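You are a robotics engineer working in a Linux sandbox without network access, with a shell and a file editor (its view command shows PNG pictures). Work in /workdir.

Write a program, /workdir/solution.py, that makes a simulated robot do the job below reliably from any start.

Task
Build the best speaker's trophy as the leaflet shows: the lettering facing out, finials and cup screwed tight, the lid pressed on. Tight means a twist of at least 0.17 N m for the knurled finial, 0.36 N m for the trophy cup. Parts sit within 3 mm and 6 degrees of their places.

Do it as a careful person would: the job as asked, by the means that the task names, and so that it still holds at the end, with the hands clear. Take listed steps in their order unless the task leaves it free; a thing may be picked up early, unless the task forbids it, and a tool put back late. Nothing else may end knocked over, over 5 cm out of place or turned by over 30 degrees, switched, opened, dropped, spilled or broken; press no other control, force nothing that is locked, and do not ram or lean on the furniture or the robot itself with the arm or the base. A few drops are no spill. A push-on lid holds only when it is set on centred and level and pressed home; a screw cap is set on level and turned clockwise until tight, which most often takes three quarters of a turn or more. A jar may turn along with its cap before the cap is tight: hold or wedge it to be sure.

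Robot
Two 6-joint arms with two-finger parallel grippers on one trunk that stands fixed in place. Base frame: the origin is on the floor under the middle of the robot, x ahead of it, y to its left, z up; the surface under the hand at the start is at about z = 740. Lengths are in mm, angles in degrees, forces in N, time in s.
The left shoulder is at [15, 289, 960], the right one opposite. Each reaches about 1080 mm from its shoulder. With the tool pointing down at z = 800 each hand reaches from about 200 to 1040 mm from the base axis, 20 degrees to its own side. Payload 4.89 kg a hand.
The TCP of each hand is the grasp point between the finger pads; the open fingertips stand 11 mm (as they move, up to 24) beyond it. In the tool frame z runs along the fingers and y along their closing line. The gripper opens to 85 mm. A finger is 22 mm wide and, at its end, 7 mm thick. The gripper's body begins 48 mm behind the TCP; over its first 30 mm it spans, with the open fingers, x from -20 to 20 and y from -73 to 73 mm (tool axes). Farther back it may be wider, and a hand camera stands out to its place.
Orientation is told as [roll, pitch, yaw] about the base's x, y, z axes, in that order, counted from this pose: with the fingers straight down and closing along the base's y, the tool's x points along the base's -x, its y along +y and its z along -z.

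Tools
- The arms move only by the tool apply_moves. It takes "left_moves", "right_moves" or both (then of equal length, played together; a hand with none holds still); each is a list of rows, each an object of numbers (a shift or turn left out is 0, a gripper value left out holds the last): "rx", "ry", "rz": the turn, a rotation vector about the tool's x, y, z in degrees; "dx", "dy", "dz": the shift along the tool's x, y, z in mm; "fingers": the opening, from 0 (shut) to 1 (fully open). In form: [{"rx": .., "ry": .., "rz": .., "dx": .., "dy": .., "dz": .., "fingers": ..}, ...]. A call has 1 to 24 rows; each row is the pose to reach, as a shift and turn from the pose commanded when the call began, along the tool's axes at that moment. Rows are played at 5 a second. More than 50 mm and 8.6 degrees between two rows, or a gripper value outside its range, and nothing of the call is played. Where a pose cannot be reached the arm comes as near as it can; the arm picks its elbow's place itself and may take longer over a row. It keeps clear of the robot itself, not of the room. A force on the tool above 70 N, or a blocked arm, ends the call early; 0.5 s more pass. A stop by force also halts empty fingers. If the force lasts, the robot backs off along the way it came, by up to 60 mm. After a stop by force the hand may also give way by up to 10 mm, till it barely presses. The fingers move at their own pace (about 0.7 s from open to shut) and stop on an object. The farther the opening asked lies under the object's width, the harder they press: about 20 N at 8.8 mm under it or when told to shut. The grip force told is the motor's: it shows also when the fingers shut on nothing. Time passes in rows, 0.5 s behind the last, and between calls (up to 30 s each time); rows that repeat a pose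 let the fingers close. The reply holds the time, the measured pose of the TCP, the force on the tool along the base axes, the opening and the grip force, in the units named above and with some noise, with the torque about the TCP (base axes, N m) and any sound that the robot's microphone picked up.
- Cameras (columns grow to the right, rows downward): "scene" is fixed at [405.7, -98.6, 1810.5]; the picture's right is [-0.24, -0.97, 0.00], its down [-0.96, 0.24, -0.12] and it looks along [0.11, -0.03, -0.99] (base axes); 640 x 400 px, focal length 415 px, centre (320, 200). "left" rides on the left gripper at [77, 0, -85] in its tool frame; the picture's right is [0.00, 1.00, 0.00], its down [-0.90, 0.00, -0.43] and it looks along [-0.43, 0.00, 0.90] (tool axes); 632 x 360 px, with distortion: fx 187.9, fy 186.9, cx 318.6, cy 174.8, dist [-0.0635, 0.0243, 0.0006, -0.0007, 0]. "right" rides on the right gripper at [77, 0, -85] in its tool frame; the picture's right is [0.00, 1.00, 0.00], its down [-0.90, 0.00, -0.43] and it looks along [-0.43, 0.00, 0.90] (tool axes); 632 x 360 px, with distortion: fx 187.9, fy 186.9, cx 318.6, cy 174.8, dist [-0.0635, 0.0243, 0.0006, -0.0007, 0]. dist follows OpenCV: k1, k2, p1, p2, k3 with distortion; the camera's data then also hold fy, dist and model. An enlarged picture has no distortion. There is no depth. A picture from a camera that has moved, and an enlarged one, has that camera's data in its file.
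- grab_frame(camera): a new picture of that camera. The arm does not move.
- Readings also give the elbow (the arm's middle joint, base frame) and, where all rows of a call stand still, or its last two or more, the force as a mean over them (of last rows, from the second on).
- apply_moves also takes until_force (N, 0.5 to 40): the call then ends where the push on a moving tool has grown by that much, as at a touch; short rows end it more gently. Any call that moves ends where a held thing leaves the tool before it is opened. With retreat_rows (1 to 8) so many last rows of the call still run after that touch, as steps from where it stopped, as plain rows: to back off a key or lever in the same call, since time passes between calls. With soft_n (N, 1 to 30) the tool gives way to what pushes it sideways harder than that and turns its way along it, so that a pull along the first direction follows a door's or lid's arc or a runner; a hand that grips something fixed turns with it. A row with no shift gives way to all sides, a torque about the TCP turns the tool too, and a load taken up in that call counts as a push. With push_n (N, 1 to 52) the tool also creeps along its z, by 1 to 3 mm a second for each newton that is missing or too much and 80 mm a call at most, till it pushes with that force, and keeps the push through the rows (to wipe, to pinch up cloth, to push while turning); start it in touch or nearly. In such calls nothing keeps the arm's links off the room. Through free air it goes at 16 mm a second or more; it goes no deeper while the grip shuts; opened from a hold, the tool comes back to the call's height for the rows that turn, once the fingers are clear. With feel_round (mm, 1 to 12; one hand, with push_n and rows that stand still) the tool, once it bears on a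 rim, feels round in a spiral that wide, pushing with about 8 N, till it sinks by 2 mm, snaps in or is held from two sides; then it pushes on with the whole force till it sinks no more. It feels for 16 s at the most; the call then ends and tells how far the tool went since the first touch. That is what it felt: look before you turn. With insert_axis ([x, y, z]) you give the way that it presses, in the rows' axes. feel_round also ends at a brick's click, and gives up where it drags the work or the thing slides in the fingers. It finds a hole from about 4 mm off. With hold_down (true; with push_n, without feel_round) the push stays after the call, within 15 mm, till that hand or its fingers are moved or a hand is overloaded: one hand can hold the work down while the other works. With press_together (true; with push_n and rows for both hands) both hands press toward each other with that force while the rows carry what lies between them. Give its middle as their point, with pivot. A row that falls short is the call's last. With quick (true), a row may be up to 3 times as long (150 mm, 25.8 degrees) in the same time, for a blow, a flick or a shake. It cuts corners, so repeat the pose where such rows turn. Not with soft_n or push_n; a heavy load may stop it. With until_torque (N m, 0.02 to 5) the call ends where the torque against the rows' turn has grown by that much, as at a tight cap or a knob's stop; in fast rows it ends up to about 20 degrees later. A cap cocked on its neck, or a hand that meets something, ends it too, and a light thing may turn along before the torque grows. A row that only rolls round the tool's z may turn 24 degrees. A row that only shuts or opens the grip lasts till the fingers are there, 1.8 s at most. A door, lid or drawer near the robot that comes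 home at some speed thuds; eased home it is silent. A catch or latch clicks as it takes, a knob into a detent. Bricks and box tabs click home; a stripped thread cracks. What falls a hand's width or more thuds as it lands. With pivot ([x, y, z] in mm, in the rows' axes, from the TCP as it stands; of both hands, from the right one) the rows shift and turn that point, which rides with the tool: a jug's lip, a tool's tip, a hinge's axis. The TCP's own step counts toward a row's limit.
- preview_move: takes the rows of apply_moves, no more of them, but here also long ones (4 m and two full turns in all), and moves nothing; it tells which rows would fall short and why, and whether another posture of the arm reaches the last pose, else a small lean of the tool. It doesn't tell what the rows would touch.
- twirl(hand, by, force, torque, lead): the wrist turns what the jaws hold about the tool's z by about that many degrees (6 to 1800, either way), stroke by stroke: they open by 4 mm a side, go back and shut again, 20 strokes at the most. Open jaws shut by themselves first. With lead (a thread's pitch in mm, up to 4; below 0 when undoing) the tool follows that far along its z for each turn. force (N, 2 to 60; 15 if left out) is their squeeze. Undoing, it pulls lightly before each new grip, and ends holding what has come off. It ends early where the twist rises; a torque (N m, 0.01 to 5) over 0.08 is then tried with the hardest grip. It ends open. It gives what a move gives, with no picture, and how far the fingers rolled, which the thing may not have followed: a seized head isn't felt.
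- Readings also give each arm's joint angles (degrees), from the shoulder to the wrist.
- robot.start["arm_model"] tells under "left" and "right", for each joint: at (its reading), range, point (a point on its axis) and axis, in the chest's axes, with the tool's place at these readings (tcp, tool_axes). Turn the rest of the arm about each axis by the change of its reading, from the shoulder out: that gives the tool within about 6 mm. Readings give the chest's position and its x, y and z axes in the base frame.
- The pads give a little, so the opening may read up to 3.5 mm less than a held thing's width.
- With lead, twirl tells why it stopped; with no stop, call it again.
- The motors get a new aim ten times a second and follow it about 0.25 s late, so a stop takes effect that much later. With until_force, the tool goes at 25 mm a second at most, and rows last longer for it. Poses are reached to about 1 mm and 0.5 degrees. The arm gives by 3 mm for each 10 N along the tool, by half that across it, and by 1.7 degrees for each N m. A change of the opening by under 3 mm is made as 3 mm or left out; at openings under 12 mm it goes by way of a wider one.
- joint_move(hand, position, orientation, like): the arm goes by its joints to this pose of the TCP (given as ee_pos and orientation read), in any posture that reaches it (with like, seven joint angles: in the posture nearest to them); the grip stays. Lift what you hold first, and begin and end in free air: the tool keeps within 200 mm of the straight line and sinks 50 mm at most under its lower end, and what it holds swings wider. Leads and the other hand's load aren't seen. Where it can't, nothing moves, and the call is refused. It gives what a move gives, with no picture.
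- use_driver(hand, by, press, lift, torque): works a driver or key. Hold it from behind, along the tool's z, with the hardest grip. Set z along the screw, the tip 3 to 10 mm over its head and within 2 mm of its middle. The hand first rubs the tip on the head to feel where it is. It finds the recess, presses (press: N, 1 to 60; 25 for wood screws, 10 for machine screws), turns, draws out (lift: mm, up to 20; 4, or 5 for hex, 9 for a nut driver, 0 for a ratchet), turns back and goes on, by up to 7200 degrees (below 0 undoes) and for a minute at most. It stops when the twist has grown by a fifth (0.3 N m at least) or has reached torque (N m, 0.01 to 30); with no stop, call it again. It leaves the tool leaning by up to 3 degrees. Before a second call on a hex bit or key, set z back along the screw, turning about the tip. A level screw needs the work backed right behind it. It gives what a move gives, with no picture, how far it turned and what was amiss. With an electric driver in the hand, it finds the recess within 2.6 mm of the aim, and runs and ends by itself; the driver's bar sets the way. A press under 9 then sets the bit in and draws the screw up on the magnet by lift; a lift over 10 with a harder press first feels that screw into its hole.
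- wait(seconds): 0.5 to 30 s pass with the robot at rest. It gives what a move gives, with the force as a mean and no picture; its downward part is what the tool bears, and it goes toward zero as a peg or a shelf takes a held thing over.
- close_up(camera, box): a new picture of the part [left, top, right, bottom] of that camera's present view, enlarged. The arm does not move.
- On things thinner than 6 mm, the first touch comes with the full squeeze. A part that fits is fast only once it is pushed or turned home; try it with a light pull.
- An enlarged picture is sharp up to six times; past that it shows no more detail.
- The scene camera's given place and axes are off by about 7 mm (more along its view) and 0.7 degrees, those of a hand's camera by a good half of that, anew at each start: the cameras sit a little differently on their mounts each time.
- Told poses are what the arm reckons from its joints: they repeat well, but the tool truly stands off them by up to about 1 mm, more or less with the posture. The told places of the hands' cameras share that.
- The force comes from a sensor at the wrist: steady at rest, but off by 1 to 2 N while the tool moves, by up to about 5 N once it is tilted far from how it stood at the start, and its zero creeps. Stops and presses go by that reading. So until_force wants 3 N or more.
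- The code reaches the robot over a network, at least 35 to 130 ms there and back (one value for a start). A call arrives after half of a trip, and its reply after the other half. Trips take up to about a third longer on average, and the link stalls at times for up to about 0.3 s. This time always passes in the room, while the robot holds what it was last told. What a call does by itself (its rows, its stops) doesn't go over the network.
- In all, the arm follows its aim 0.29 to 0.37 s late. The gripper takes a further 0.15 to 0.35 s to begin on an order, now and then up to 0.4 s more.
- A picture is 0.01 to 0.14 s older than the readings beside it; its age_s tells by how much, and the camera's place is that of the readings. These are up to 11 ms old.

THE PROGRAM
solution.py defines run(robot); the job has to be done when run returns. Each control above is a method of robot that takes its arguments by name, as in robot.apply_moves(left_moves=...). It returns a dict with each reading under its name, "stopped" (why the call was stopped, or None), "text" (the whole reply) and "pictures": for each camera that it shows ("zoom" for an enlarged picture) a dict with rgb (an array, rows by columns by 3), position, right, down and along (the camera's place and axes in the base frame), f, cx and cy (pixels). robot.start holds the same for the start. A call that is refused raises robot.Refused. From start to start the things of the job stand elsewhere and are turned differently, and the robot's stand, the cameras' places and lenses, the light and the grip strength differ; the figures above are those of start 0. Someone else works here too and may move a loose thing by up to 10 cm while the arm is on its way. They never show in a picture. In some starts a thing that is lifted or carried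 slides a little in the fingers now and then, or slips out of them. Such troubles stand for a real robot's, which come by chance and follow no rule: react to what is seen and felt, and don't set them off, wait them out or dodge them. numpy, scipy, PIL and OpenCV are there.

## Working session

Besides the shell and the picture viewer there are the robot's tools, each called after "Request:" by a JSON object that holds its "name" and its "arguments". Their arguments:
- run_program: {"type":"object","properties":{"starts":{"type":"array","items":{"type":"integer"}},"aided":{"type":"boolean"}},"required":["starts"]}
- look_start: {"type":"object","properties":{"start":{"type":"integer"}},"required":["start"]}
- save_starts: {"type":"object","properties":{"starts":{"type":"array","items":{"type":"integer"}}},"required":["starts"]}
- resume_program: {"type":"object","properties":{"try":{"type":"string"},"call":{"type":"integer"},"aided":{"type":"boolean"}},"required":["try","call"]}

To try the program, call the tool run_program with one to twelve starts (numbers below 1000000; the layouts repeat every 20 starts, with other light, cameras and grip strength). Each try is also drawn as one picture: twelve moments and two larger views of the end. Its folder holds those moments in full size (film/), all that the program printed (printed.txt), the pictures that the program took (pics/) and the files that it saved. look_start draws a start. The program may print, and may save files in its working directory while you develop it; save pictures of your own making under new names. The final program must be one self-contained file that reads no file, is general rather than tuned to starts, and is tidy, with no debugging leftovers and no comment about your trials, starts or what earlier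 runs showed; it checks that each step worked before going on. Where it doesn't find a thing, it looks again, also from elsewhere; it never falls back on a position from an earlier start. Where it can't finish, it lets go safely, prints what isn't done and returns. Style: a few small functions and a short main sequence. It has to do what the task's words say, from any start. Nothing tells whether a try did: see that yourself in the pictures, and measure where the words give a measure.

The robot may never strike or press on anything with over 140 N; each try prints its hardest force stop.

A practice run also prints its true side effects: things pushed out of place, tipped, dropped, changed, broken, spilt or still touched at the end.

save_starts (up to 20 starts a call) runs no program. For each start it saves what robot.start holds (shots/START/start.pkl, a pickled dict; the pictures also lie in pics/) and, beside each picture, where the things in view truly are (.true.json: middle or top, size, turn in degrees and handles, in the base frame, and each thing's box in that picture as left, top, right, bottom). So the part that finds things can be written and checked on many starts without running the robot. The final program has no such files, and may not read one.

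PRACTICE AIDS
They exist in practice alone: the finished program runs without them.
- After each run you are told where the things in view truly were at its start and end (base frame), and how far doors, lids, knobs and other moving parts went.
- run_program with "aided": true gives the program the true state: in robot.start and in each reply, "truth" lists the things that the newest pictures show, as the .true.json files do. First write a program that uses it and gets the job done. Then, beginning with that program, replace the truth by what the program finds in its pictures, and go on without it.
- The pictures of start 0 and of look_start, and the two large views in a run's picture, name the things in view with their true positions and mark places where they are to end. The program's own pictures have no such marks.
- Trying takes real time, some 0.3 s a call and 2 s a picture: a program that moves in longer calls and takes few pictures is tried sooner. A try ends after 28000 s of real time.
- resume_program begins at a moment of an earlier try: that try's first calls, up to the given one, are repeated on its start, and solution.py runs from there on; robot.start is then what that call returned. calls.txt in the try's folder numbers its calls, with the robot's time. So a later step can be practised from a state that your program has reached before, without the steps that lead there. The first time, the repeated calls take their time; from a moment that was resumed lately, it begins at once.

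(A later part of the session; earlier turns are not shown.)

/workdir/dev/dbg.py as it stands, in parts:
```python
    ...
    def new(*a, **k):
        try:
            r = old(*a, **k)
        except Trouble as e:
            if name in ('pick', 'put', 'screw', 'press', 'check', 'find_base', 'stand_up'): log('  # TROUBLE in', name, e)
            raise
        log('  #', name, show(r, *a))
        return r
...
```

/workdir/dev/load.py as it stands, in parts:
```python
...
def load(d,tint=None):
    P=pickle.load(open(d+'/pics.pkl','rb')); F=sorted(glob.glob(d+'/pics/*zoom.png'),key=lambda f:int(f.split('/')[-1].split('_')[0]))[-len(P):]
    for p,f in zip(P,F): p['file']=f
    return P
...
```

Request:
{"name": "run_program", "arguments": {"starts": [44,48,52,56,60,64,68,72,45,46,47,49], "aided": true}}

```text
start 44: the program ran to its end; ended at 263 s after 158 calls; force stops 0; side effects: none; picture: runs/013_start44/film.png
truly, at the start (base frame, mm): trophy base middle [494.0, -103.0, 806.0], turned -163.0 degrees; engraved plate middle [681.0, -35.0, 761.0], turned -92.0 degrees; speech bubble middle [678.0, -117.0, 771.0], turned -92.0 degrees; column foot middle [611.0, 16.0, 745.0], turned -173.0 degrees; trophy column middle [514.0, 92.0, 774.0], turned 107.0 degrees; column foot middle [491.0, 155.0, 745.0], turned 59.0 degrees; trophy column middle [383.0, 54.0, 774.0], turned 79.0 degrees; marble shelf middle [636.0, 91.0, 762.0], turned 0.0 degrees; short riser middle [537.0, -218.0, 751.0], turned 23.0 degrees; knurled finial middle [445.0, -325.0, 753.0], turned -105.0 degrees; knurled finial middle [568.0, -331.0, 753.0], turned -174.0 degrees; trophy cup middle [743.0, -404.0, 769.0], turned -178.0 degrees; trophy lid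 middle [655.0, -261.0, 769.0], turned -72.0 degrees; plate holder middle [679.0, -67.0, 748.0], turned -92.0 degrees; leaflet middle [855.0, -42.0, 873.0], turned -87.0 degrees
truly, at the end (base frame, mm): trophy base middle [494.0, -103.0, 806.0], turned -163.0 degrees; engraved plate middle [681.0, -35.0, 761.0], turned -92.0 degrees; speech bubble middle [677.0, -117.0, 771.0], turned -92.0 degrees; column foot middle [611.0, 17.0, 745.0], turned -173.0 degrees; trophy column middle [514.0, 92.0, 774.0], turned 107.0 degrees; column foot middle [491.0, 155.0, 745.0], turned 59.0 degrees; trophy column middle [384.0, 54.0, 774.0], turned 79.0 degrees; marble shelf middle [636.0, 91.0, 762.0], turned 0.0 degrees; short riser middle [538.0, -218.0, 751.0], turned 24.0 degrees; knurled finial middle [445.0, -325.0, 753.0], turned -105.0 degrees; knurled finial middle [620.0, -312.0, 753.0], turned -172.0 degrees; trophy cup middle [743.0, -404.0, 769.0], turned -177.0 degrees; trophy lid middle [655.0, -261.0, 769.0], turned -72.0 degrees; plate holder middle [679.0, -67.0, 748.0], turned -92.0 degrees; leaflet middle [855.0, -42.0, 873.0], turned -87.0 degrees

start 48: the program ran to its end; ended at 257 s after 156 calls; force stops 0; side effects: none; picture: runs/013_start48/film.png
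truly, at the start (base frame, mm): trophy base middle [551.0, -167.0, 806.0], turned 86.0 degrees; engraved plate middle [698.0, -126.0, 761.0], turned -100.0 degrees; speech bubble middle [683.0, -206.0, 771.0], turned -100.0 degrees; column foot middle [389.0, -66.0, 745.0], turned -150.0 degrees; trophy column middle [402.0, 25.0, 774.0], turned 8.0 degrees; column foot middle [486.0, 6.0, 745.0], turned 164.0 degrees; trophy column middle [456.0, -234.0, 774.0], turned 136.0 degrees; marble shelf middle [651.0, 78.0, 762.0], turned -121.0 degrees; short riser middle [515.0, -381.0, 751.0], turned -143.0 degrees; knurled finial middle [459.0, -121.0, 753.0], turned -87.0 degrees; knurled finial middle [544.0, -304.0, 753.0], turned -1.0 degrees; trophy cup middle [686.0, -385.0, 769.0], turned 90.0 degrees; trophy lid middle [387.0, -366.0, 769.0], turned 128.0 degrees; plate holder middle [692.0, -157.0, 748.0], turned -100.0 degrees; leaflet middle [861.0, -130.0, 873.0], turned -90.0 degrees
truly, at the end (base frame, mm): trophy base middle [551.0, -167.0, 806.0], turned 86.0 degrees; engraved plate middle [699.0, -126.0, 761.0], turned -100.0 degrees; speech bubble middle [683.0, -206.0, 771.0], turned -100.0 degrees; column foot middle [389.0, -67.0, 745.0], turned -150.0 degrees; trophy column middle [402.0, 25.0, 774.0], turned 8.0 degrees; column foot middle [486.0, 6.0, 745.0], turned 164.0 degrees; trophy column middle [457.0, -234.0, 774.0], turned 136.0 degrees; marble shelf middle [651.0, 78.0, 762.0], turned -121.0 degrees; short riser middle [516.0, -381.0, 751.0], turned -143.0 degrees; knurled finial middle [459.0, -121.0, 753.0], turned -87.0 degrees; knurled finial middle [544.0, -304.0, 753.0], turned -1.0 degrees; trophy cup middle [686.0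, -385.0, 769.0], turned 90.0 degrees; trophy lid middle [388.0, -366.0, 769.0], turned 128.0 degrees; plate holder middle [692.0, -157.0, 748.0], turned -100.0 degrees; leaflet middle [861.0, -130.0, 873.0], turned -90.0 degrees; lamp reflector middle [513.0, 713.0, 748.0], turned -180.0 degrees

start 52: the program ran to its end; ended at 270 s after 157 calls; force stops 0; side effects: none; picture: runs/013_start52/film.png
truly, at the start (base frame, mm): trophy base middle [526.0, -86.0, 806.0], turned -89.0 degrees; engraved plate middle [663.0, -63.0, 761.0], turned -116.0 degrees; speech bubble middle [627.0, -136.0, 771.0], turned -116.0 degrees; column foot middle [391.0, 9.0, 745.0], turned 98.0 degrees; trophy column middle [546.0, 70.0, 774.0], turned 124.0 degrees; column foot middle [419.0, -93.0, 745.0], turned -35.0 degrees; trophy column middle [566.0, 172.0, 774.0], turned -100.0 degrees; marble shelf middle [645.0, 190.0, 762.0], turned 86.0 degrees; short riser middle [559.0, -233.0, 751.0], turned 76.0 degrees; knurled finial middle [444.0, -301.0, 753.0], turned -15.0 degrees; knurled finial middle [583.0, -379.0, 753.0], turned 32.0 degrees; trophy cup middle [393.0, -219.0, 769.0], turned 117.0 degrees; trophy lid middle [689.0, -248.0, 769.0], turned 77.0 degrees; plate holder middle [649.0, -91.0, 748.0], turned -116.0 degrees; leaflet middle [849.0, -213.0, 873.0], turned -86.0 degrees
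truly, at the end (base frame, mm): trophy base middle [526.0, -86.0, 806.0], turned -89.0 degrees; engraved plate middle [663.0, -63.0, 761.0], turned -116.0 degrees; speech bubble middle [627.0, -136.0, 771.0], turned -116.0 degrees; column foot middle [391.0, 9.0, 745.0], turned 98.0 degrees; trophy column middle [546.0, 70.0, 774.0], turned 124.0 degrees; column foot middle [419.0, -93.0, 745.0], turned -35.0 degrees; trophy column middle [566.0, 172.0, 774.0], turned -100.0 degrees; marble shelf middle [645.0, 190.0, 762.0], turned 86.0 degrees; short riser middle [559.0, -233.0, 751.0], turned 76.0 degrees; knurled finial middle [444.0, -301.0, 753.0], turned -15.0 degrees; knurled finial middle [583.0, -379.0, 753.0], turned 32.0 degrees; trophy cup middle [393.0, -219.0, 769.0], turned 117.0 degrees; trophy lid middle [689.0, -248.0, 769.0], turned 77.0 degrees; plate holder middle [649.0, -91.0, 748.0], turned -116.0 degrees; leaflet middle [849.0, -213.0, 873.0], turned -86.0 degrees

start 56: the program ran to its end; ended at 257 s after 156 calls; force stops 0; side effects: none; picture: runs/013_start56/film.png
truly, at the start (base frame, mm): trophy base middle [593.0, -85.0, 806.0], turned -91.0 degrees; engraved plate middle [689.0, -32.0, 761.0], turned -92.0 degrees; speech bubble middle [686.0, -114.0, 771.0], turned -92.0 degrees; column foot middle [445.0, 127.0, 745.0], turned -107.0 degrees; trophy column middle [384.0, 39.0, 774.0], turned 53.0 degrees; column foot middle [504.0, 57.0, 745.0], turned -69.0 degrees; trophy column middle [633.0, 82.0, 774.0], turned 176.0 degrees; marble shelf middle [744.0, 128.0, 762.0], turned 166.0 degrees; short riser middle [569.0, -345.0, 751.0], turned 117.0 degrees; knurled finial middle [621.0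, -290.0, 753.0], turned -156.0 degrees; knurled finial middle [363.0, -129.0, 753.0], turned -43.0 degrees; trophy cup middle [418.0, -45.0, 769.0], turned 52.0 degrees; trophy lid middle [578.0, -223.0, 769.0], turned -90.0 degrees; plate holder middle [688.0, -64.0, 748.0], turned -92.0 degrees; leaflet middle [845.0, -164.0, 873.0], turned -95.0 degrees
truly, at the end (base frame, mm): trophy base middle [593.0, -85.0, 806.0], turned -91.0 degrees; engraved plate middle [687.0, -32.0, 761.0], turned -92.0 degrees; speech bubble middle [685.0, -113.0, 771.0], turned -92.0 degrees; column foot middle [446.0, 127.0, 745.0], turned -107.0 degrees; trophy column middle [384.0, 39.0, 774.0], turned 53.0 degrees; column foot middle [504.0, 57.0, 745.0], turned -69.0 degrees; trophy column middle [634.0, 83.0, 774.0], turned 176.0 degrees; marble shelf middle [744.0, 128.0, 762.0], turned 166.0 degrees; short riser middle [569.0, -344.0, 751.0], turned 117.0 degrees; knurled finial middle [621.0, -289.0, 753.0], turned -156.0 degrees; knurled finial middle [363.0, -129.0, 753.0], turned -43.0 degrees; trophy cup middle [418.0, -44.0, 769.0], turned 52.0 degrees; trophy lid middle [578.0, -222.0, 769.0], turned -90.0 degrees; plate holder middle [687.0, -64.0, 748.0], turned -92.0 degrees; leaflet middle [845.0, -164.0, 873.0], turned -95.0 degrees

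start 60: the program ran to its end; ended at 245 s after 156 calls; force stops 0; side effects: none; picture: runs/013_start60/film.png
truly, at the start (base frame, mm): trophy base middle [630.0, -146.0, 806.0], turned -80.0 degrees; engraved plate middle [754.0, -150.0, 761.0], turned -85.0 degrees; speech bubble middle [761.0, -232.0, 771.0], turned -85.0 degrees; column foot middle [454.0, -45.0, 745.0], turned 59.0 degrees; trophy column middle [458.0, 41.0, 774.0], turned 145.0 degrees; column foot middle [471.0, -154.0, 745.0], turned 67.0 degrees; trophy column middle [591.0, 126.0, 774.0], turned 146.0 degrees; marble shelf middle [721.0, 67.0, 762.0], turned 122.0 degrees; short riser middle [650.0, -294.0, 751.0], turned -70.0 degrees; knurled finial middle [678.0, -384.0, 753.0], turned -76.0 degrees; knurled finial middle [499.0, -414.0, 753.0], turned 44.0 degrees; trophy cup middle [624.0, -507.0, 769.0], turned -18.0 degrees; trophy lid middle [562.0, -312.0, 769.0], turned 46.0 degrees
truly, at the end (base frame, mm): trophy base middle [630.0, -146.0, 806.0], turned -80.0 degrees; engraved plate middle [754.0, -151.0, 761.0], turned -85.0 degrees; speech bubble middle [761.0, -232.0, 771.0], turned -85.0 degrees; column foot middle [455.0, -45.0, 745.0], turned 60.0 degrees; trophy column middle [458.0, 41.0, 774.0], turned 145.0 degrees; column foot middle [470.0, -154.0, 745.0], turned 67.0 degrees; trophy column middle [591.0, 126.0, 774.0], turned 146.0 degrees; marble shelf middle [721.0, 67.0, 762.0], turned 122.0 degrees; short riser middle [650.0, -294.0, 751.0], turned -70.0 degrees; knurled finial middle [678.0, -384.0, 753.0], turned -76.0 degrees; knurled finial middle [498.0, -414.0, 753.0], turned 44.0 degrees; trophy cup middle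 [624.0, -507.0, 769.0], turned -18.0 degrees; trophy lid middle [562.0, -312.0, 769.0], turned 46.0 degrees; plate holder middle [757.0, -182.0, 748.0], turned -85.0 degrees; leaflet middle [917.0, -184.0, 873.0], turned -95.0 degrees

start 64: the program ran to its end; ended at 235 s after 151 calls; force stops 0; side effects: none; picture: runs/013_start64/film.png
truly, at the start (base frame, mm): trophy base middle [494.0, -102.0, 806.0], turned -163.0 degrees; engraved plate middle [681.0, -35.0, 761.0], turned -92.0 degrees; speech bubble middle [678.0, -117.0, 771.0], turned -92.0 degrees; column foot middle [611.0, 17.0, 745.0], turned -173.0 degrees; trophy column middle [514.0, 92.0, 774.0], turned 107.0 degrees; column foot middle [491.0, 156.0, 745.0], turned 59.0 degrees; trophy column middle [383.0, 54.0, 774.0], turned 79.0 degrees; marble shelf middle [636.0, 91.0, 762.0], turned 0.0 degrees; short riser middle [538.0, -218.0, 751.0], turned 24.0 degrees; knurled finial middle [445.0, -325.0, 753.0], turned -105.0 degrees; knurled finial middle [568.0, -331.0, 753.0], turned -174.0 degrees; trophy cup middle [743.0, -404.0, 769.0], turned -177.0 degrees; trophy lid middle [655.0, -261.0, 769.0], turned -72.0 degrees; plate holder middle [679.0, -67.0, 748.0], turned -92.0 degrees; leaflet middle [855.0, -42.0, 873.0], turned -87.0 degrees
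truly, at the end (base frame, mm): trophy base middle [494.0, -102.0, 806.0], turned -163.0 degrees; engraved plate middle [681.0, -34.0, 761.0], turned -92.0 degrees; speech bubble middle [708.0, -216.0, 744.0], turned 87.0 degrees; column foot middle [611.0, 16.0, 745.0], turned -173.0 degrees; trophy column middle [514.0, 92.0, 774.0], turned 107.0 degrees; column foot middle [487.0, 135.0, 745.0], turned -70.0 degrees; trophy column middle [385.0, 54.0, 774.0], turned 83.0 degrees; marble shelf middle [636.0, 91.0, 762.0], turned 0.0 degrees; short riser middle [507.0, -355.0, 751.0], turned -18.0 degrees; knurled finial middle [445.0, -325.0, 753.0], turned -105.0 degrees; knurled finial middle [521.0, -383.0, 752.0], turned -138.0 degrees; trophy cup middle [743.0, -404.0, 769.0], turned -178.0 degrees; trophy lid middle [655.0, -261.0, 769.0], turned -72.0 degrees; plate holder middle [680.0, -67.0, 748.0], turned -92.0 degrees; leaflet middle [855.0, -42.0, 873.0], turned -87.0 degrees

start 68: the program ran to its end; ended at 259 s after 156 calls; force stops 0; side effects: none; picture: runs/013_start68/film.png
truly, at the start (base frame, mm): trophy base middle [551.0, -167.0, 806.0], turned 86.0 degrees; engraved plate middle [698.0, -126.0, 761.0], turned -100.0 degrees; speech bubble middle [683.0, -206.0, 771.0], turned -100.0 degrees; column foot middle [389.0, -66.0, 745.0], turned -150.0 degrees; trophy column middle [402.0, 25.0, 774.0], turned 8.0 degrees; column foot middle [486.0, 6.0, 745.0], turned 164.0 degrees; trophy column middle [456.0, -234.0, 774.0], turned 136.0 degrees; marble shelf middle [651.0, 78.0, 762.0], turned -121.0 degrees; short riser middle [515.0, -381.0, 751.0], turned -143.0 degrees; knurled finial middle [459.0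, -121.0, 753.0], turned -87.0 degrees; knurled finial middle [544.0, -304.0, 753.0], turned -1.0 degrees; trophy cup middle [686.0, -385.0, 769.0], turned 90.0 degrees; trophy lid middle [387.0, -366.0, 769.0], turned 128.0 degrees; plate holder middle [692.0, -157.0, 748.0], turned -100.0 degrees; leaflet middle [861.0, -130.0, 873.0], turned -90.0 degrees
truly, at the end (base frame, mm): trophy base middle [551.0, -167.0, 806.0], turned 86.0 degrees; engraved plate middle [698.0, -126.0, 761.0], turned -100.0 degrees; speech bubble middle [683.0, -207.0, 771.0], turned -100.0 degrees; column foot middle [389.0, -66.0, 745.0], turned -150.0 degrees; trophy column middle [402.0, 25.0, 774.0], turned 8.0 degrees; column foot middle [486.0, 6.0, 745.0], turned 164.0 degrees; trophy column middle [457.0, -234.0, 774.0], turned 136.0 degrees; marble shelf middle [651.0, 78.0, 762.0], turned -121.0 degrees; short riser middle [515.0, -381.0, 751.0], turned -143.0 degrees; knurled finial middle [459.0, -121.0, 753.0], turned -87.0 degrees; knurled finial middle [544.0, -304.0, 753.0], turned -1.0 degrees; trophy cup middle [686.0, -385.0, 769.0], turned 90.0 degrees; trophy lid middle [388.0, -366.0, 769.0], turned 128.0 degrees; plate holder middle [692.0, -157.0, 748.0], turned -100.0 degrees; leaflet middle [861.0, -130.0, 873.0], turned -90.0 degrees; lamp reflector middle [513.0, 713.0, 748.0], turned -180.0 degrees

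start 72: the program ran to its end; ended at 270 s after 157 calls; force stops 0; side effects: none; picture: runs/013_start72/film.png
truly, at the start (base frame, mm): trophy base middle [526.0, -86.0, 806.0], turned -89.0 degrees; engraved plate middle [663.0, -63.0, 761.0], turned -116.0 degrees; speech bubble middle [626.0, -137.0, 771.0], turned -116.0 degrees; column foot middle [391.0, 9.0, 745.0], turned 98.0 degrees; trophy column middle [546.0, 70.0, 774.0], turned 124.0 degrees; column foot middle [419.0, -94.0, 745.0], turned -35.0 degrees; trophy column middle [566.0, 171.0, 774.0], turned -100.0 degrees; marble shelf middle [645.0, 190.0, 762.0], turned 86.0 degrees; short riser middle [559.0, -233.0, 751.0], turned 76.0 degrees; knurled finial middle [444.0, -301.0, 753.0], turned -15.0 degrees; knurled finial middle [583.0, -379.0, 753.0], turned 32.0 degrees; trophy cup middle [393.0, -219.0, 769.0], turned 117.0 degrees; trophy lid middle [688.0, -248.0, 769.0], turned 77.0 degrees; plate holder middle [649.0, -92.0, 748.0], turned -116.0 degrees; leaflet middle [849.0, -213.0, 873.0], turned -86.0 degrees
truly, at the end (base frame, mm): trophy base middle [526.0, -86.0, 806.0], turned -89.0 degrees; engraved plate middle [663.0, -64.0, 761.0], turned -116.0 degrees; speech bubble middle [626.0, -136.0, 771.0], turned -116.0 degrees; column foot middle [390.0, 8.0, 745.0], turned 98.0 degrees; trophy column middle [546.0, 70.0, 774.0], turned 124.0 degrees; column foot middle [418.0, -93.0, 745.0], turned -35.0 degrees; trophy column middle [566.0, 171.0, 774.0], turned -100.0 degrees; marble shelf middle [645.0, 190.0, 762.0], turned 86.0 degrees; short riser middle [559.0, -234.0, 751.0], turned 76.0 degrees; knurled finial middle [444.0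, -302.0, 753.0], turned -15.0 degrees; knurled finial middle [583.0, -379.0, 753.0], turned 32.0 degrees; trophy cup middle [393.0, -219.0, 769.0], turned 117.0 degrees; trophy lid middle [689.0, -248.0, 769.0], turned 77.0 degrees; plate holder middle [649.0, -92.0, 748.0], turned -116.0 degrees; leaflet middle [849.0, -213.0, 873.0], turned -86.0 degrees

start 45: the program ran to its end; ended at 262 s after 152 calls; force stops 0; side effects: none; picture: runs/013_start45/film.png
truly, at the start (base frame, mm): trophy base middle [515.0, -180.0, 806.0], turned -162.0 degrees; engraved plate middle [685.0, -214.0, 761.0], turned -74.0 degrees; speech bubble middle [708.0, -293.0, 771.0], turned -74.0 degrees; column foot middle [470.0, -340.0, 745.0], turned -85.0 degrees; trophy column middle [413.0, -37.0, 774.0], turned 27.0 degrees; column foot middle [637.0, 21.0, 745.0], turned 82.0 degrees; trophy column middle [441.0, 74.0, 774.0], turned -83.0 degrees; marble shelf middle [708.0, -35.0, 762.0], turned -89.0 degrees; short riser middle [414.0, -421.0, 751.0], turned -31.0 degrees; knurled finial middle [618.0, -289.0, 753.0], turned 5.0 degrees; knurled finial middle [328.0, -388.0, 753.0], turned 155.0 degrees; trophy cup middle [556.0, -427.0, 769.0], turned 126.0 degrees; trophy lid middle [665.0, -473.0, 769.0], turned 50.0 degrees; plate holder middle [694.0, -245.0, 748.0], turned -74.0 degrees; leaflet middle [878.0, -184.0, 873.0], turned -92.0 degrees
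truly, at the end (base frame, mm): trophy base middle [515.0, -180.0, 806.0], turned -162.0 degrees; engraved plate middle [685.0, -214.0, 761.0], turned -74.0 degrees; speech bubble middle [708.0, -293.0, 771.0], turned -74.0 degrees; column foot middle [472.0, -341.0, 745.0], turned -85.0 degrees; trophy column middle [414.0, -37.0, 774.0], turned 27.0 degrees; column foot middle [637.0, 21.0, 745.0], turned 82.0 degrees; trophy column middle [442.0, 74.0, 774.0], turned -83.0 degrees; marble shelf middle [708.0, -35.0, 762.0], turned -89.0 degrees; short riser middle [415.0, -421.0, 751.0], turned -31.0 degrees; knurled finial middle [618.0, -290.0, 753.0], turned 5.0 degrees; knurled finial middle [328.0, -388.0, 753.0], turned 156.0 degrees; trophy cup middle [554.0, -374.0, 769.0], turned 127.0 degrees; trophy lid middle [665.0, -473.0, 769.0], turned 50.0 degrees; plate holder middle [694.0, -245.0, 748.0], turned -74.0 degrees; leaflet middle [878.0, -184.0, 873.0], turned -92.0 degrees; lamp reflector middle [513.0, 663.0, 748.0], turned -180.0 degrees

start 46: the program ran to its end; ended at 233 s after 145 calls; force stops 0; side effects: none; picture: runs/013_start46/film.png
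truly, at the start (base frame, mm): trophy base middle [558.0, -92.0, 806.0], turned -89.0 degrees; engraved plate middle [679.0, -116.0, 761.0], turned -84.0 degrees; speech bubble middle [688.0, -197.0, 771.0], turned -84.0 degrees; column foot middle [446.0, -285.0, 745.0], turned 122.0 degrees; trophy column middle [590.0, -237.0, 774.0], turned 125.0 degrees; column foot middle [472.0, 177.0, 745.0], turned -123.0 degrees; trophy column middle [593.0, 78.0, 774.0], turned 179.0 degrees; marble shelf middle [725.0, 199.0, 762.0], turned -161.0 degrees; short riser middle [528.0, 34.0, 751.0], turned 3.0 degrees; knurled finial middle [309.0, -227.0, 753.0], turned 125.0 degrees; knurled finial middle [523.0, -379.0, 753.0], turned -108.0 degrees; trophy cup middle [617.0, -348.0, 769.0], turned -179.0 degrees; trophy lid middle [422.0, -149.0, 769.0], turned 104.0 degrees; plate holder middle [682.0, -147.0, 748.0], turned -84.0 degrees; leaflet middle [829.0, -161.0, 873.0], turned -89.0 degrees
truly, at the end (base frame, mm): trophy base middle [558.0, -92.0, 806.0], turned -89.0 degrees; engraved plate middle [679.0, -115.0, 761.0], turned -84.0 degrees; speech bubble middle [688.0, -197.0, 771.0], turned -84.0 degrees; column foot middle [446.0, -285.0, 745.0], turned 122.0 degrees; trophy column middle [559.0, -356.0, 755.0], turned -162.0 degrees; column foot middle [471.0, 177.0, 745.0], turned -123.0 degrees; trophy column middle [538.0, 183.0, 755.0], turned 152.0 degrees; marble shelf middle [725.0, 199.0, 762.0], turned -161.0 degrees; short riser middle [528.0, 34.0, 751.0], turned 3.0 degrees; knurled finial middle [310.0, -227.0, 753.0], turned 125.0 degrees; knurled finial middle [469.0, -368.0, 753.0], turned -102.0 degrees; trophy cup middle [618.0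, -349.0, 769.0], turned -179.0 degrees; trophy lid middle [422.0, -149.0, 769.0], turned 104.0 degrees; plate holder middle [682.0, -147.0, 748.0], turned -84.0 degrees

start 47: the program ran to its end; ended at 253 s after 156 calls; force stops 0; side effects: none; picture: runs/013_start47/film.png
truly, at the start (base frame, mm): trophy base middle [594.0, -109.0, 806.0], turned -87.0 degrees; engraved plate middle [705.0, -102.0, 761.0], turned -79.0 degrees; speech bubble middle [720.0, -183.0, 771.0], turned -79.0 degrees; column foot middle [412.0, -6.0, 745.0], turned -149.0 degrees; trophy column middle [409.0, -305.0, 774.0], turned -72.0 degrees; column foot middle [355.0, 101.0, 745.0], turned 19.0 degrees; trophy column middle [337.0, 22.0, 774.0], turned 80.0 degrees; marble shelf middle [582.0, 146.0, 762.0], turned -149.0 degrees; short riser middle [462.0, -181.0, 751.0], turned -17.0 degrees; knurled finial middle [733.0, -361.0, 753.0], turned -26.0 degrees; knurled finial middle [458.0, -417.0, 753.0], turned -173.0 degrees; trophy cup middle [562.0, -271.0, 769.0], turned -142.0 degrees; trophy lid middle [676.0, -269.0, 769.0], turned -87.0 degrees; plate holder middle [711.0, -133.0, 748.0], turned -79.0 degrees; leaflet middle [873.0, -85.0, 873.0], turned -87.0 degrees
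truly, at the end (base frame, mm): trophy base middle [594.0, -109.0, 806.0], turned -87.0 degrees; engraved plate middle [705.0, -102.0, 761.0], turned -79.0 degrees; speech bubble middle [720.0, -183.0, 771.0], turned -79.0 degrees; column foot middle [413.0, -6.0, 745.0], turned -149.0 degrees; trophy column middle [407.0, -305.0, 774.0], turned -72.0 degrees; column foot middle [355.0, 100.0, 745.0], turned 19.0 degrees; trophy column middle [337.0, 22.0, 774.0], turned 80.0 degrees; marble shelf middle [582.0, 146.0, 762.0], turned -149.0 degrees; short riser middle [463.0, -181.0, 751.0], turned -17.0 degrees; knurled finial middle [733.0, -361.0, 753.0], turned -26.0 degrees; knurled finial middle [459.0, -417.0, 753.0], turned -167.0 degrees; trophy cup middle [562.0, -271.0, 769.0], turned -142.0 degrees; trophy lid middle [676.0, -269.0, 769.0], turned -87.0 degrees; plate holder middle [711.0, -133.0, 748.0], turned -79.0 degrees

start 49: the program ran to its end; ended at 246 s after 156 calls; force stops 0; side effects: none; picture: runs/013_start49/film.png
truly, at the start (base frame, mm): trophy base middle [434.0, -168.0, 806.0], turned -178.0 degrees; engraved plate middle [704.0, 3.0, 761.0], turned -96.0 degrees; speech bubble middle [696.0, -79.0, 771.0], turned -96.0 degrees; column foot middle [470.0, 110.0, 745.0], turned -177.0 degrees; trophy column middle [521.0, 20.0, 774.0], turned -143.0 degrees; column foot middle [425.0, 191.0, 745.0], turned -167.0 degrees; trophy column middle [436.0, 40.0, 774.0], turned 22.0 degrees; marble shelf middle [646.0, 159.0, 762.0], turned 77.0 degrees; short riser middle [613.0, -161.0, 751.0], turned 17.0 degrees; knurled finial middle [437.0, -298.0, 753.0], turned -159.0 degrees; knurled finial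 middle [730.0, -198.0, 753.0], turned -63.0 degrees; trophy cup middle [467.0, -368.0, 769.0], turned -5.0 degrees; trophy lid middle [622.0, -245.0, 769.0], turned -153.0 degrees; plate holder middle [701.0, -29.0, 748.0], turned -96.0 degrees; leaflet middle [878.0, -180.0, 873.0], turned -88.0 degrees
truly, at the end (base frame, mm): trophy base middle [434.0, -168.0, 806.0], turned -178.0 degrees; engraved plate middle [704.0, 2.0, 761.0], turned -96.0 degrees; speech bubble middle [697.0, -79.0, 771.0], turned -96.0 degrees; column foot middle [470.0, 110.0, 745.0], turned -177.0 degrees; trophy column middle [521.0, 20.0, 774.0], turned -143.0 degrees; column foot middle [425.0, 191.0, 745.0], turned -167.0 degrees; trophy column middle [436.0, 41.0, 774.0], turned 22.0 degrees; marble shelf middle [646.0, 159.0, 762.0], turned 77.0 degrees; short riser middle [613.0, -161.0, 751.0], turned 17.0 degrees; knurled finial middle [438.0, -298.0, 753.0], turned -159.0 degrees; knurled finial middle [730.0, -198.0, 753.0], turned -63.0 degrees; trophy cup middle [467.0, -369.0, 769.0], turned -5.0 degrees; trophy lid middle [622.0, -245.0, 769.0], turned -153.0 degrees; plate holder middle [701.0, -29.0, 748.0], turned -95.0 degrees
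```

```bash
cd /workdir; head -1 runs/013_start44/log.txt; for d in runs/013_start*; do grep -HE 'MOVED|SLIPPED|SLID|ERR' $d/log.txt | sed -E 's/runs.013_start//; s/.log.txt//; s/array//g; s/ +/ /g' | cut -c1-620; done; grep -c . runs/013_start64/log.txt; grep -vE 'SLI' runs/013_start64/log.txt | cut -c1-200
```

```text
left -33.6 -13.6 [ 379.6  469.7 1099.5   19.9   -0.    -0.3]
44:MOVED finial [ 568. -331. 753.] {'name': 'knurled finial', 'centre': [620.0, -312.0, 753.0], 'size': [25.0, 25.0, 26.0], 'yaw': -172.0, 'tilt': 0, 'foot_top_z': [740.0, 766.0]}
45:SLIPPED finial 2 None ht_gripper_force: 10.3
45:finial SLID [0. 0.] [(([ 1.3, -0.2, 21.3]), 0)]
45:MOVED cup [ 556. -427. 769.] {'name': 'trophy cup', 'centre': [553.0, -374.0, 769.0], 'size': [79.0, 53.0, 58.0], 'yaw': 127.0, 'tilt': 0, 'foot_top_z': [740.0, 798.0]}
45:lid SLID [20.2 20.2 20.2 20.2 20.2 20.2] [(([ 0.1, -0.3, -0.1]), 0), (([ 0.2, -0.1, 4.8]), 0)]
45:foot SLID [38.9 38.9 38.5 38.5 38.5 38.5] [(([-2.6, 0.2, 1. ]), 3), (([-3., -0., 1.]), 3)]
46:SLIPPED column 4 stopped in row 5 (right hand): the held thing left the tool; the commanded pose is now the measured one ight joints allow a turn about the tool's z of: [150.0, -190.0]
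46:column SLID [30.1 30.1 30.1 0. ] [(([-50.6, -41.1, 167.7]), 91)]
46:SLIPPED column 5 stopped in row 5 (right hand): the held thing left the tool; the commanded pose is now the measured one 84.0, 1309.0]
46:column SLID [30.1 30.1 30.1 30.1 0. ] [(([ 1.2, -0.4, 0.9]), 0), (([-23.4, 59.4, 168.4]), 91)]
46:SLIPPED finial 3 stopped in row 5 (right hand): the held thing left the tool; the commanded pose is now the measured one w: [87.0, -418.0, 1384.1]
46:finial SLID [23.9 23.9 0. ] [(([ 54.6, 7.6, 144.4]), 0)]
46:lid SLID [20. 20. 20. 20. 20. 20.] [(([ 0.9, -0.4, 3. ]), 0), (([ 1.3, -0.5, 3. ]), 0)]
47:column SLID [28.8 28.8 28.8 28.8 28.8 28.8] [(([-0.3, -0.2, 31.6]), 1), (([ 0.6, -0.1, 30.4]), 2)]
64:bubble SLID [8. 8. 8. 8. 8. 8.] [(([-0.5, 0.3, 0.9]), 0), (([-3.8, 0.8, -0.2]), 0)]
64:column SLID [28.8 29.1 29.1 29.1 29.1 29.1] [(([-2.1, 0.3, 20.1]), 1), (([-2.2, 0.3, 20.3]), 1)]
64:SLIPPED riser 4 stopped in row 4 (right hand): the held thing left the tool; the commanded pose is now the measured one 12.9, 1385.0]
64:riser SLID [33.9 33.9 33.9 0. ] [(([-42.6, -73.6, 149.6]), 0)]
64:SLIPPED finial 6 stopped in row 6 (right hand): the held thing left the tool; the commanded pose is now the measured one [226.1, -427.9, 1351.0]
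64:finial SLID [25. 25. 25. 25. 25. 0.] [(([ 0.4, 0.3, -0.2]), 0), (([ 42.9, -50. , 25. ]), 137)]
64:SLIPPED foot 6 stopped in row 4 (right hand): the held thing left the tool; the commanded pose is now the measured one 56.9, 1194.0]
64:foot SLID [38.4 38.4 38.4 38.4 38.4 0. ] [(([-0.3, 0.1, 0.9]), 0), (([-7.3, -2.1, 58.8]), 180)]
72:lid SLID [20.1 20.1 20.1 20.1 20.1 20.1] [(([-1. , 0.1, -0.3]), 1), (([-0.6, 0.2, 6. ]), 0)]
72:foot SLID [38.7 38.4 38.4 38.4 38.4 38.4] [(([-2.9, 0.1, 1.9]), 1), (([-3. , -0.1, 1.8]), 1)]
29
left -33.3 -13.3 [ 379.7  469.6 1099.2   20.    -0.     0.1]
plate  [3.8 3.8 3.8 3.8 3.8 3.8] [(array([-0.6, -0.4,  0.1]), 0), (array([-0.8,  0.7,  0.2]), 0)]
column  [28.8 28.8 28.8 28.8 28.8 28.8] [(array([-0. ,  0.4, -0.1]), 0), (array([-0.3,  0.1,  0.2]), 0)]
right joints allow a turn about the tool's z of: [160.0, -180.0]
chest position: [0.3, -0.1, 959.7]
chest axes: [[1.0, 0.0, -0.0002], [0.0, 1.0, 0.0], [0.0002, 0.0, 1.0]]
heard: thud
stopped in row 4 (right hand): the held thing left the tool; the commanded pose is now the measured one [ 479.7 -277.   916.4] from [ 538.  -218.   750.9] {'name': 'short riser', 'centre': [515.0, -35
finial  [24. 24. 24. 24. 24. 24.] [(array([0.5, 0.8, 0.5]), 0), (array([-0.1, -0.1, -0.1]), 0)]
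right joints allow a turn about the tool's z of: [180.0, -160.0]
chest position: [-0.0, -0.1, 959.7]
chest axes: [[1.0, 0.0, 0.0001], [0.0, 1.0, 0.0], [-0.0001, 0.0, 1.0]]
stopped in row 6 (right hand): the held thing left the tool; the commanded pose is now the measured one [ 568.3 -330.7  793.2] from [ 568. -331.  753.] {'name': 'knurled finial', 'centre': [531.0, -38
cup  [52.5 52.5 52.5 52.5 52.5 52.5] [(array([-0.2,  0.1, -0.2]), 0), (array([-0.1, -0.1, -0.7]), 0)]
lid  [19.8 19.8 19.8 19.8 19.8 19.8] [(array([-1.1,  0.3,  0.5]), 0), (array([-1.1,  0.1, -0.2]), 0)]
foot  [40. 40. 40. 40. 40. 40.] [(array([-1.5,  0.4,  0.2]), 0), (array([-1.3, -0.6,  0.4]), 0)]
right joints allow a turn about the tool's z of: [200.0, -150.0]
chest position: [0.1, -0.1, 959.7]
chest axes: [[1.0, 0.0, -0.0001], [0.0, 1.0, 0.0], [0.0001, 0.0, 1.0]]
heard: thud
stopped in row 4 (right hand): the held thing left the tool; the commanded pose is now the measured one [492.4 160.1 821.9] from [491. 156. 745.] {'name': 'column foot', 'centre': [487.0, 135.0, 745.0
```

```bash
cd /workdir && grep -A8 'SLIPPED finial' runs/013_start45/log.txt | cut -c1-420; cut -c1-60 runs/013_start45/log.txt | grep -E '^[a-z]+ +(SLID )?\[' ; head -75 runs/013_start45/calls.txt | tail -22 | tr '\n' ';'; ls runs/013_start45/pics | tr '\n' ' ' | sed 's/[0-9]*_[a-z]*.json//g' | cut -c1-700; for n in 46 47 72; do cut -c1-50 runs/013_start$n/log.txt | grep -E '^[a-z]+ +(SLID )?\[' | cut -d'[' -f1 | tr '\n' ','; echo; done
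```

```text
SLIPPED finial 2 None ht_gripper_force: 10.3
right_joint angles: [-23.0, -5.0, 0.0, 159.1, 154.3, 89.9, -27.7]
right_elbow: [27.9, -398.9, 1382.9]
right joints allow a turn about the tool's z of: [0.0, -140.0]
chest position: [-0.2, 0.1, 960.0]
chest axes: [[1.0, 0.0, 0.0002], [0.0, 1.0, -0.0003], [-0.0002, 0.0003, 1.0]] [ 329.1 -387.7  789.5] from [ 328. -388.  753.] {'name': 'knurled finial', 'centre': [328.0, -388.0, 753.0], 'size': [25.0, 25.0, 26.0], 'yaw': 156.0, 'tilt': 0, 'foot_top_z': [740.0, 766.0]}
finial SLID [0. 0.] [(array([ 1.3, -0.2, 21.3]), 0)]
MOVED cup [ 556. -427.  769.] {'name': 'trophy cup', 'centre': [553.0, -374.0, 769.0], 'size': [79.0, 53.0, 58.0], 'yaw': 127.0, 'tilt': 0, 'foot_top_z': [740.0, 798.0]}
cup  [52.9 52.9 52.9 52.9 52.9 52.9] [(array([ 0.1,  0.8, -0.4]), 1), (array([ 0.1, -0.4, -0.6]), 1)]
plate  [4. 4. 4. 4. 4. 4.] [(array([-0. , -0.3,  0.2]), 0), 
bubble  [7.9 7.9 7.9 7.9 7.9 7.9] [(array([-0.3,  0.7, -0.4]
column  [29.9 29.9 29.9 29.9 29.9 29.9] [(array([-0.5,  0. ,
column  [29.9 29.9 29.9 29.9 29.9 29.9] [(array([-1.1,  0.3,
riser  [33.8 33.8 33.8 33.8 33.8 33.8] [(array([-0.7, -0.2, 
finial  [24.8 24.8 24.8 24.8 24.8 24.8] [(array([ 0.8, -0.4,
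finial SLID [0. 0.] [(array([ 1.3, -0.2, 21.3]), 0)]
cup  [52.9 52.9 52.9 52.9 52.9 52.9] [(array([ 0.1,  0.8, -0
lid SLID [20.2 20.2 20.2 20.2 20.2 20.2] [(array([ 0.1, -0.3
foot SLID [38.9 38.9 38.5 38.5 38.5 38.5] [(array([-2.6,  0.
foot  [38.9 38.9 38.9 38.9 38.9 38.9] [(array([ 0.4,  0.1, -
54 91.9 s apply_moves;55 94.0 s apply_moves;56 94.3 s grab_frame;57 96.5 s apply_moves;58 98.1 s apply_moves;59 99.7 s apply_moves;60 105.0 s apply_moves;61 105.1 s grab_frame;62 107.3 s apply_moves;63 109.0 s apply_moves;64 110.4 s apply_moves;65 112.6 s apply_moves;66 114.4 s apply_moves;67 114.5 s grab_frame;68 116.3 s apply_moves;69 118.5 s apply_moves;70 118.6 s grab_frame;71 120.8 s apply_moves;72 122.3 s apply_moves;73 123.9 s apply_moves;74 128.6 s apply_moves;75 128.7 s grab_frame; 000_left.png  000_right.png  000_scene.png  002_scene.png  005_right.png  012_right.png  016_right.png  022_right.png  030_right.png  034_right.png  042_right.png  050_right.png  053_right.png  060_right.png  067_right.png  071_right.png  078_right.png  085_right.png  088_right.png  095_right.png  102_right.png  105_right.png  111_right.png  117_right.png  122_right.png  130_right.png  133_right.png  139_right.png  146_right.png  149_right.png  155_right.png  162_right.png  165_right.png  171_right.png  178_right.png  181_right.png 
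plate  ,bubble  ,column SLID ,column SLID ,riser  ,finial  ,finial SLID ,cup  ,lid SLID ,foot  ,foot  ,
plate  ,bubble  ,column SLID ,column  ,riser  ,finial  ,finial  ,cup  ,lid  ,foot  ,foot  ,
plate  ,bubble  ,column  ,column  ,riser  ,finial  ,finial  ,cup  ,lid SLID ,foot  ,foot SLID ,
```

View /workdir/runs/013_start64/film.png

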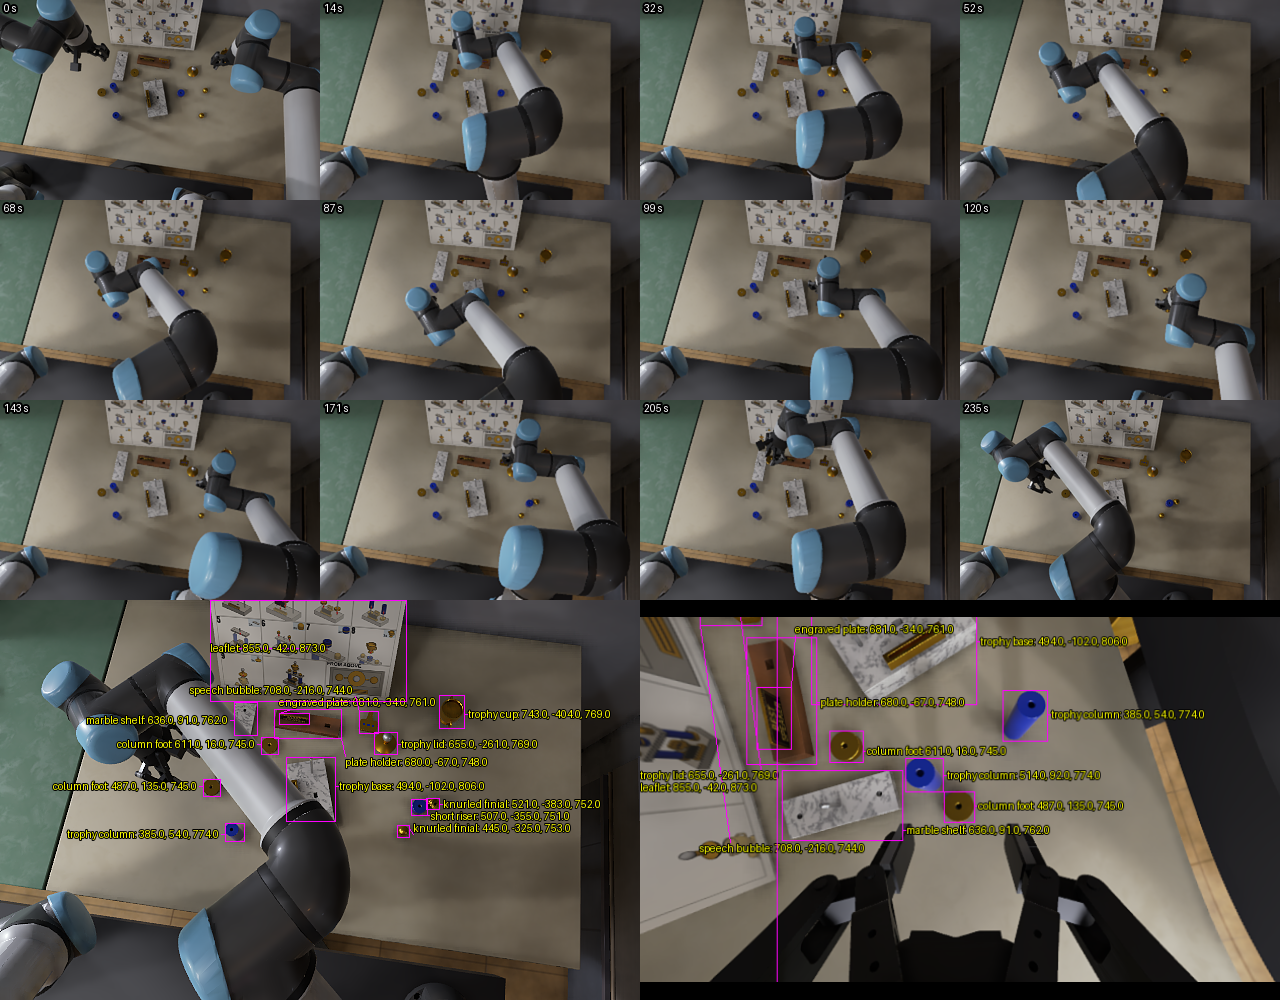

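```bash
cd /workdir && python - <<'E'
import json,glob
for n in (0,3,6,12,13):
    for t in json.load(open(f'shots/{n}/pics/000_scene.true.json'))['things']:
        if t['name'] not in ('x',) and (t['name'] in('leaflet',) or n==0 and 'col' not in t['name']): print(n,{k:v for k,v in t.items() if k!='box'})
E
grep -h -o "{'name[^}]*}" runs/013_start{46,64}/log.txt; ls runs/013_start64/film runs/013_start64/pics/*.png | tail -8 | tr '\n' ' '; python - <<'E'
from PIL import Image
import glob
fs=sorted(glob.glob('/workdir/runs/013_start64/pics/*right.png')); gs=sorted(glob.glob('/workdir/runs/013_start46/pics/*right.png'))
print(len(fs),len(gs))
ims=[Image.open(f).crop((190,60,450,290)).resize((520,460),Image.LANCZOS) for f in (fs[-1],fs[-3],fs[-13],gs[8],gs[11],fs[-14])]
m=Image.new('RGB',(1560,920))
for i,im in enumerate(ims): m.paste(im,(i%3*520,i//3*460))
m.save('/workdir/tmp/m.png')
E
```

```text
0 {'name': 'trophy base', 'centre': [630.0, -147.0, 806.0], 'size': [170.0, 90.0, 132.0], 'yaw': -80.0, 'tilt': 0, 'foot_top_z': [740.0, 872.0]}
0 {'name': 'engraved plate', 'centre': [754.0, -151.0, 761.0], 'size': [70.0, 4.0, 34.0], 'yaw': -85.0, 'tilt': 0, 'foot_top_z': [744.0, 778.0]}
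0 {'name': 'speech bubble', 'centre': [761.0, -232.0, 771.0], 'size': [44.0, 8.0, 54.0], 'yaw': -85.0, 'tilt': 0, 'foot_top_z': [744.0, 798.0]}
0 {'name': 'marble shelf', 'centre': [721.0, 67.0, 762.0], 'size': [150.0, 52.0, 45.0], 'yaw': 122.0, 'tilt': 0, 'foot_top_z': [740.0, 785.0]}
0 {'name': 'short riser', 'centre': [650.0, -295.0, 751.0], 'size': [34.0, 34.0, 22.0], 'yaw': -70.0, 'tilt': 0, 'foot_top_z': [740.0, 762.0]}
0 {'name': 'knurled finial', 'centre': [677.0, -385.0, 753.0], 'size': [25.0, 25.0, 26.0], 'yaw': -76.0, 'tilt': 0, 'foot_top_z': [740.0, 766.0]}
0 {'name': 'knurled finial', 'centre': [498.0, -415.0, 753.0], 'size': [25.0, 25.0, 26.0], 'yaw': 44.0, 'tilt': 0, 'foot_top_z': [740.0, 766.0]}
0 {'name': 'trophy cup', 'centre': [624.0, -507.0, 769.0], 'size': [79.0, 53.0, 58.0], 'yaw': -18.0, 'tilt': 0, 'foot_top_z': [740.0, 798.0]}
0 {'name': 'trophy lid', 'centre': [562.0, -312.0, 769.0], 'size': [55.0, 55.0, 58.0], 'yaw': 46.0, 'tilt': 0, 'foot_top_z': [740.0, 798.0]}
0 {'name': 'plate holder', 'centre': [757.0, -183.0, 748.0], 'size': [160.0, 44.0, 16.0], 'yaw': -85.0, 'tilt': 0, 'foot_top_z': [740.0, 756.0]}
3 {'name': 'leaflet', 'centre': [872.0, -107.0, 873.0], 'size': [420.0, 193.0, 265.0], 'yaw': -90.0, 'tilt': 0, 'foot_top_z': [740.0, 1005.0]}
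6 {'name': 'leaflet', 'centre': [829.0, -161.0, 873.0], 'size': [420.0, 193.0, 265.0], 'yaw': -89.0, 'tilt': 0, 'foot_top_z': [740.0, 1005.0]}
12 {'name': 'leaflet', 'centre': [849.0, -213.0, 873.0], 'size': [420.0, 193.0, 265.0], 'yaw': -86.0, 'tilt': 0, 'foot_top_z': [740.0, 1005.0]}
13 {'name': 'leaflet', 'centre': [871.0, -110.0, 873.0], 'size': [420.0, 193.0, 265.0], 'yaw': -93.0, 'tilt': 0, 'foot_top_z': [740.0, 1005.0]}
{'name': 'trophy column', 'centre': [558.0, -355.0, 756.0], 'size': [30.0, 30.0, 68.0], 'yaw': -161.0, 'tilt': 91, 'foot_top_z': [735.0, 777.0]}
{'name': 'trophy column', 'centre': [618.0, 138.0, 756.0], 'size': [30.0, 30.0, 68.0], 'yaw': 152.0, 'tilt': 91, 'foot_top_z': [738.0, 773.0]}
{'name': 'knurled finial', 'centre': [469.0, -368.0, 753.0], 'size': [25.0, 25.0, 26.0], 'yaw': -102.0, 'tilt': 0, 'foot_top_z': [740.0, 766.0]}
{'name': 'short riser', 'centre': [515.0, -354.0, 751.0], 'size': [34.0, 34.0, 22.0], 'yaw': -17.0, 'tilt': 0, 'foot_top_z': [740.0, 762.0]}
{'name': 'knurled finial', 'centre': [531.0, -385.0, 753.0], 'size': [25.0, 25.0, 26.0], 'yaw': -152.0, 'tilt': 137, 'foot_top_z': [735.0, 771.0]}
{'name': 'column foot', 'centre': [487.0, 135.0, 745.0], 'size': [40.0, 40.0, 10.0], 'yaw': -70.0, 'tilt': 180, 'foot_top_z': [740.0, 750.0]}
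04_68s.png 05_87s.png 06_99s.png 07_120s.png 08_143s.png 09_171s.png 10_205s.png 11_235s.png 33 32
```

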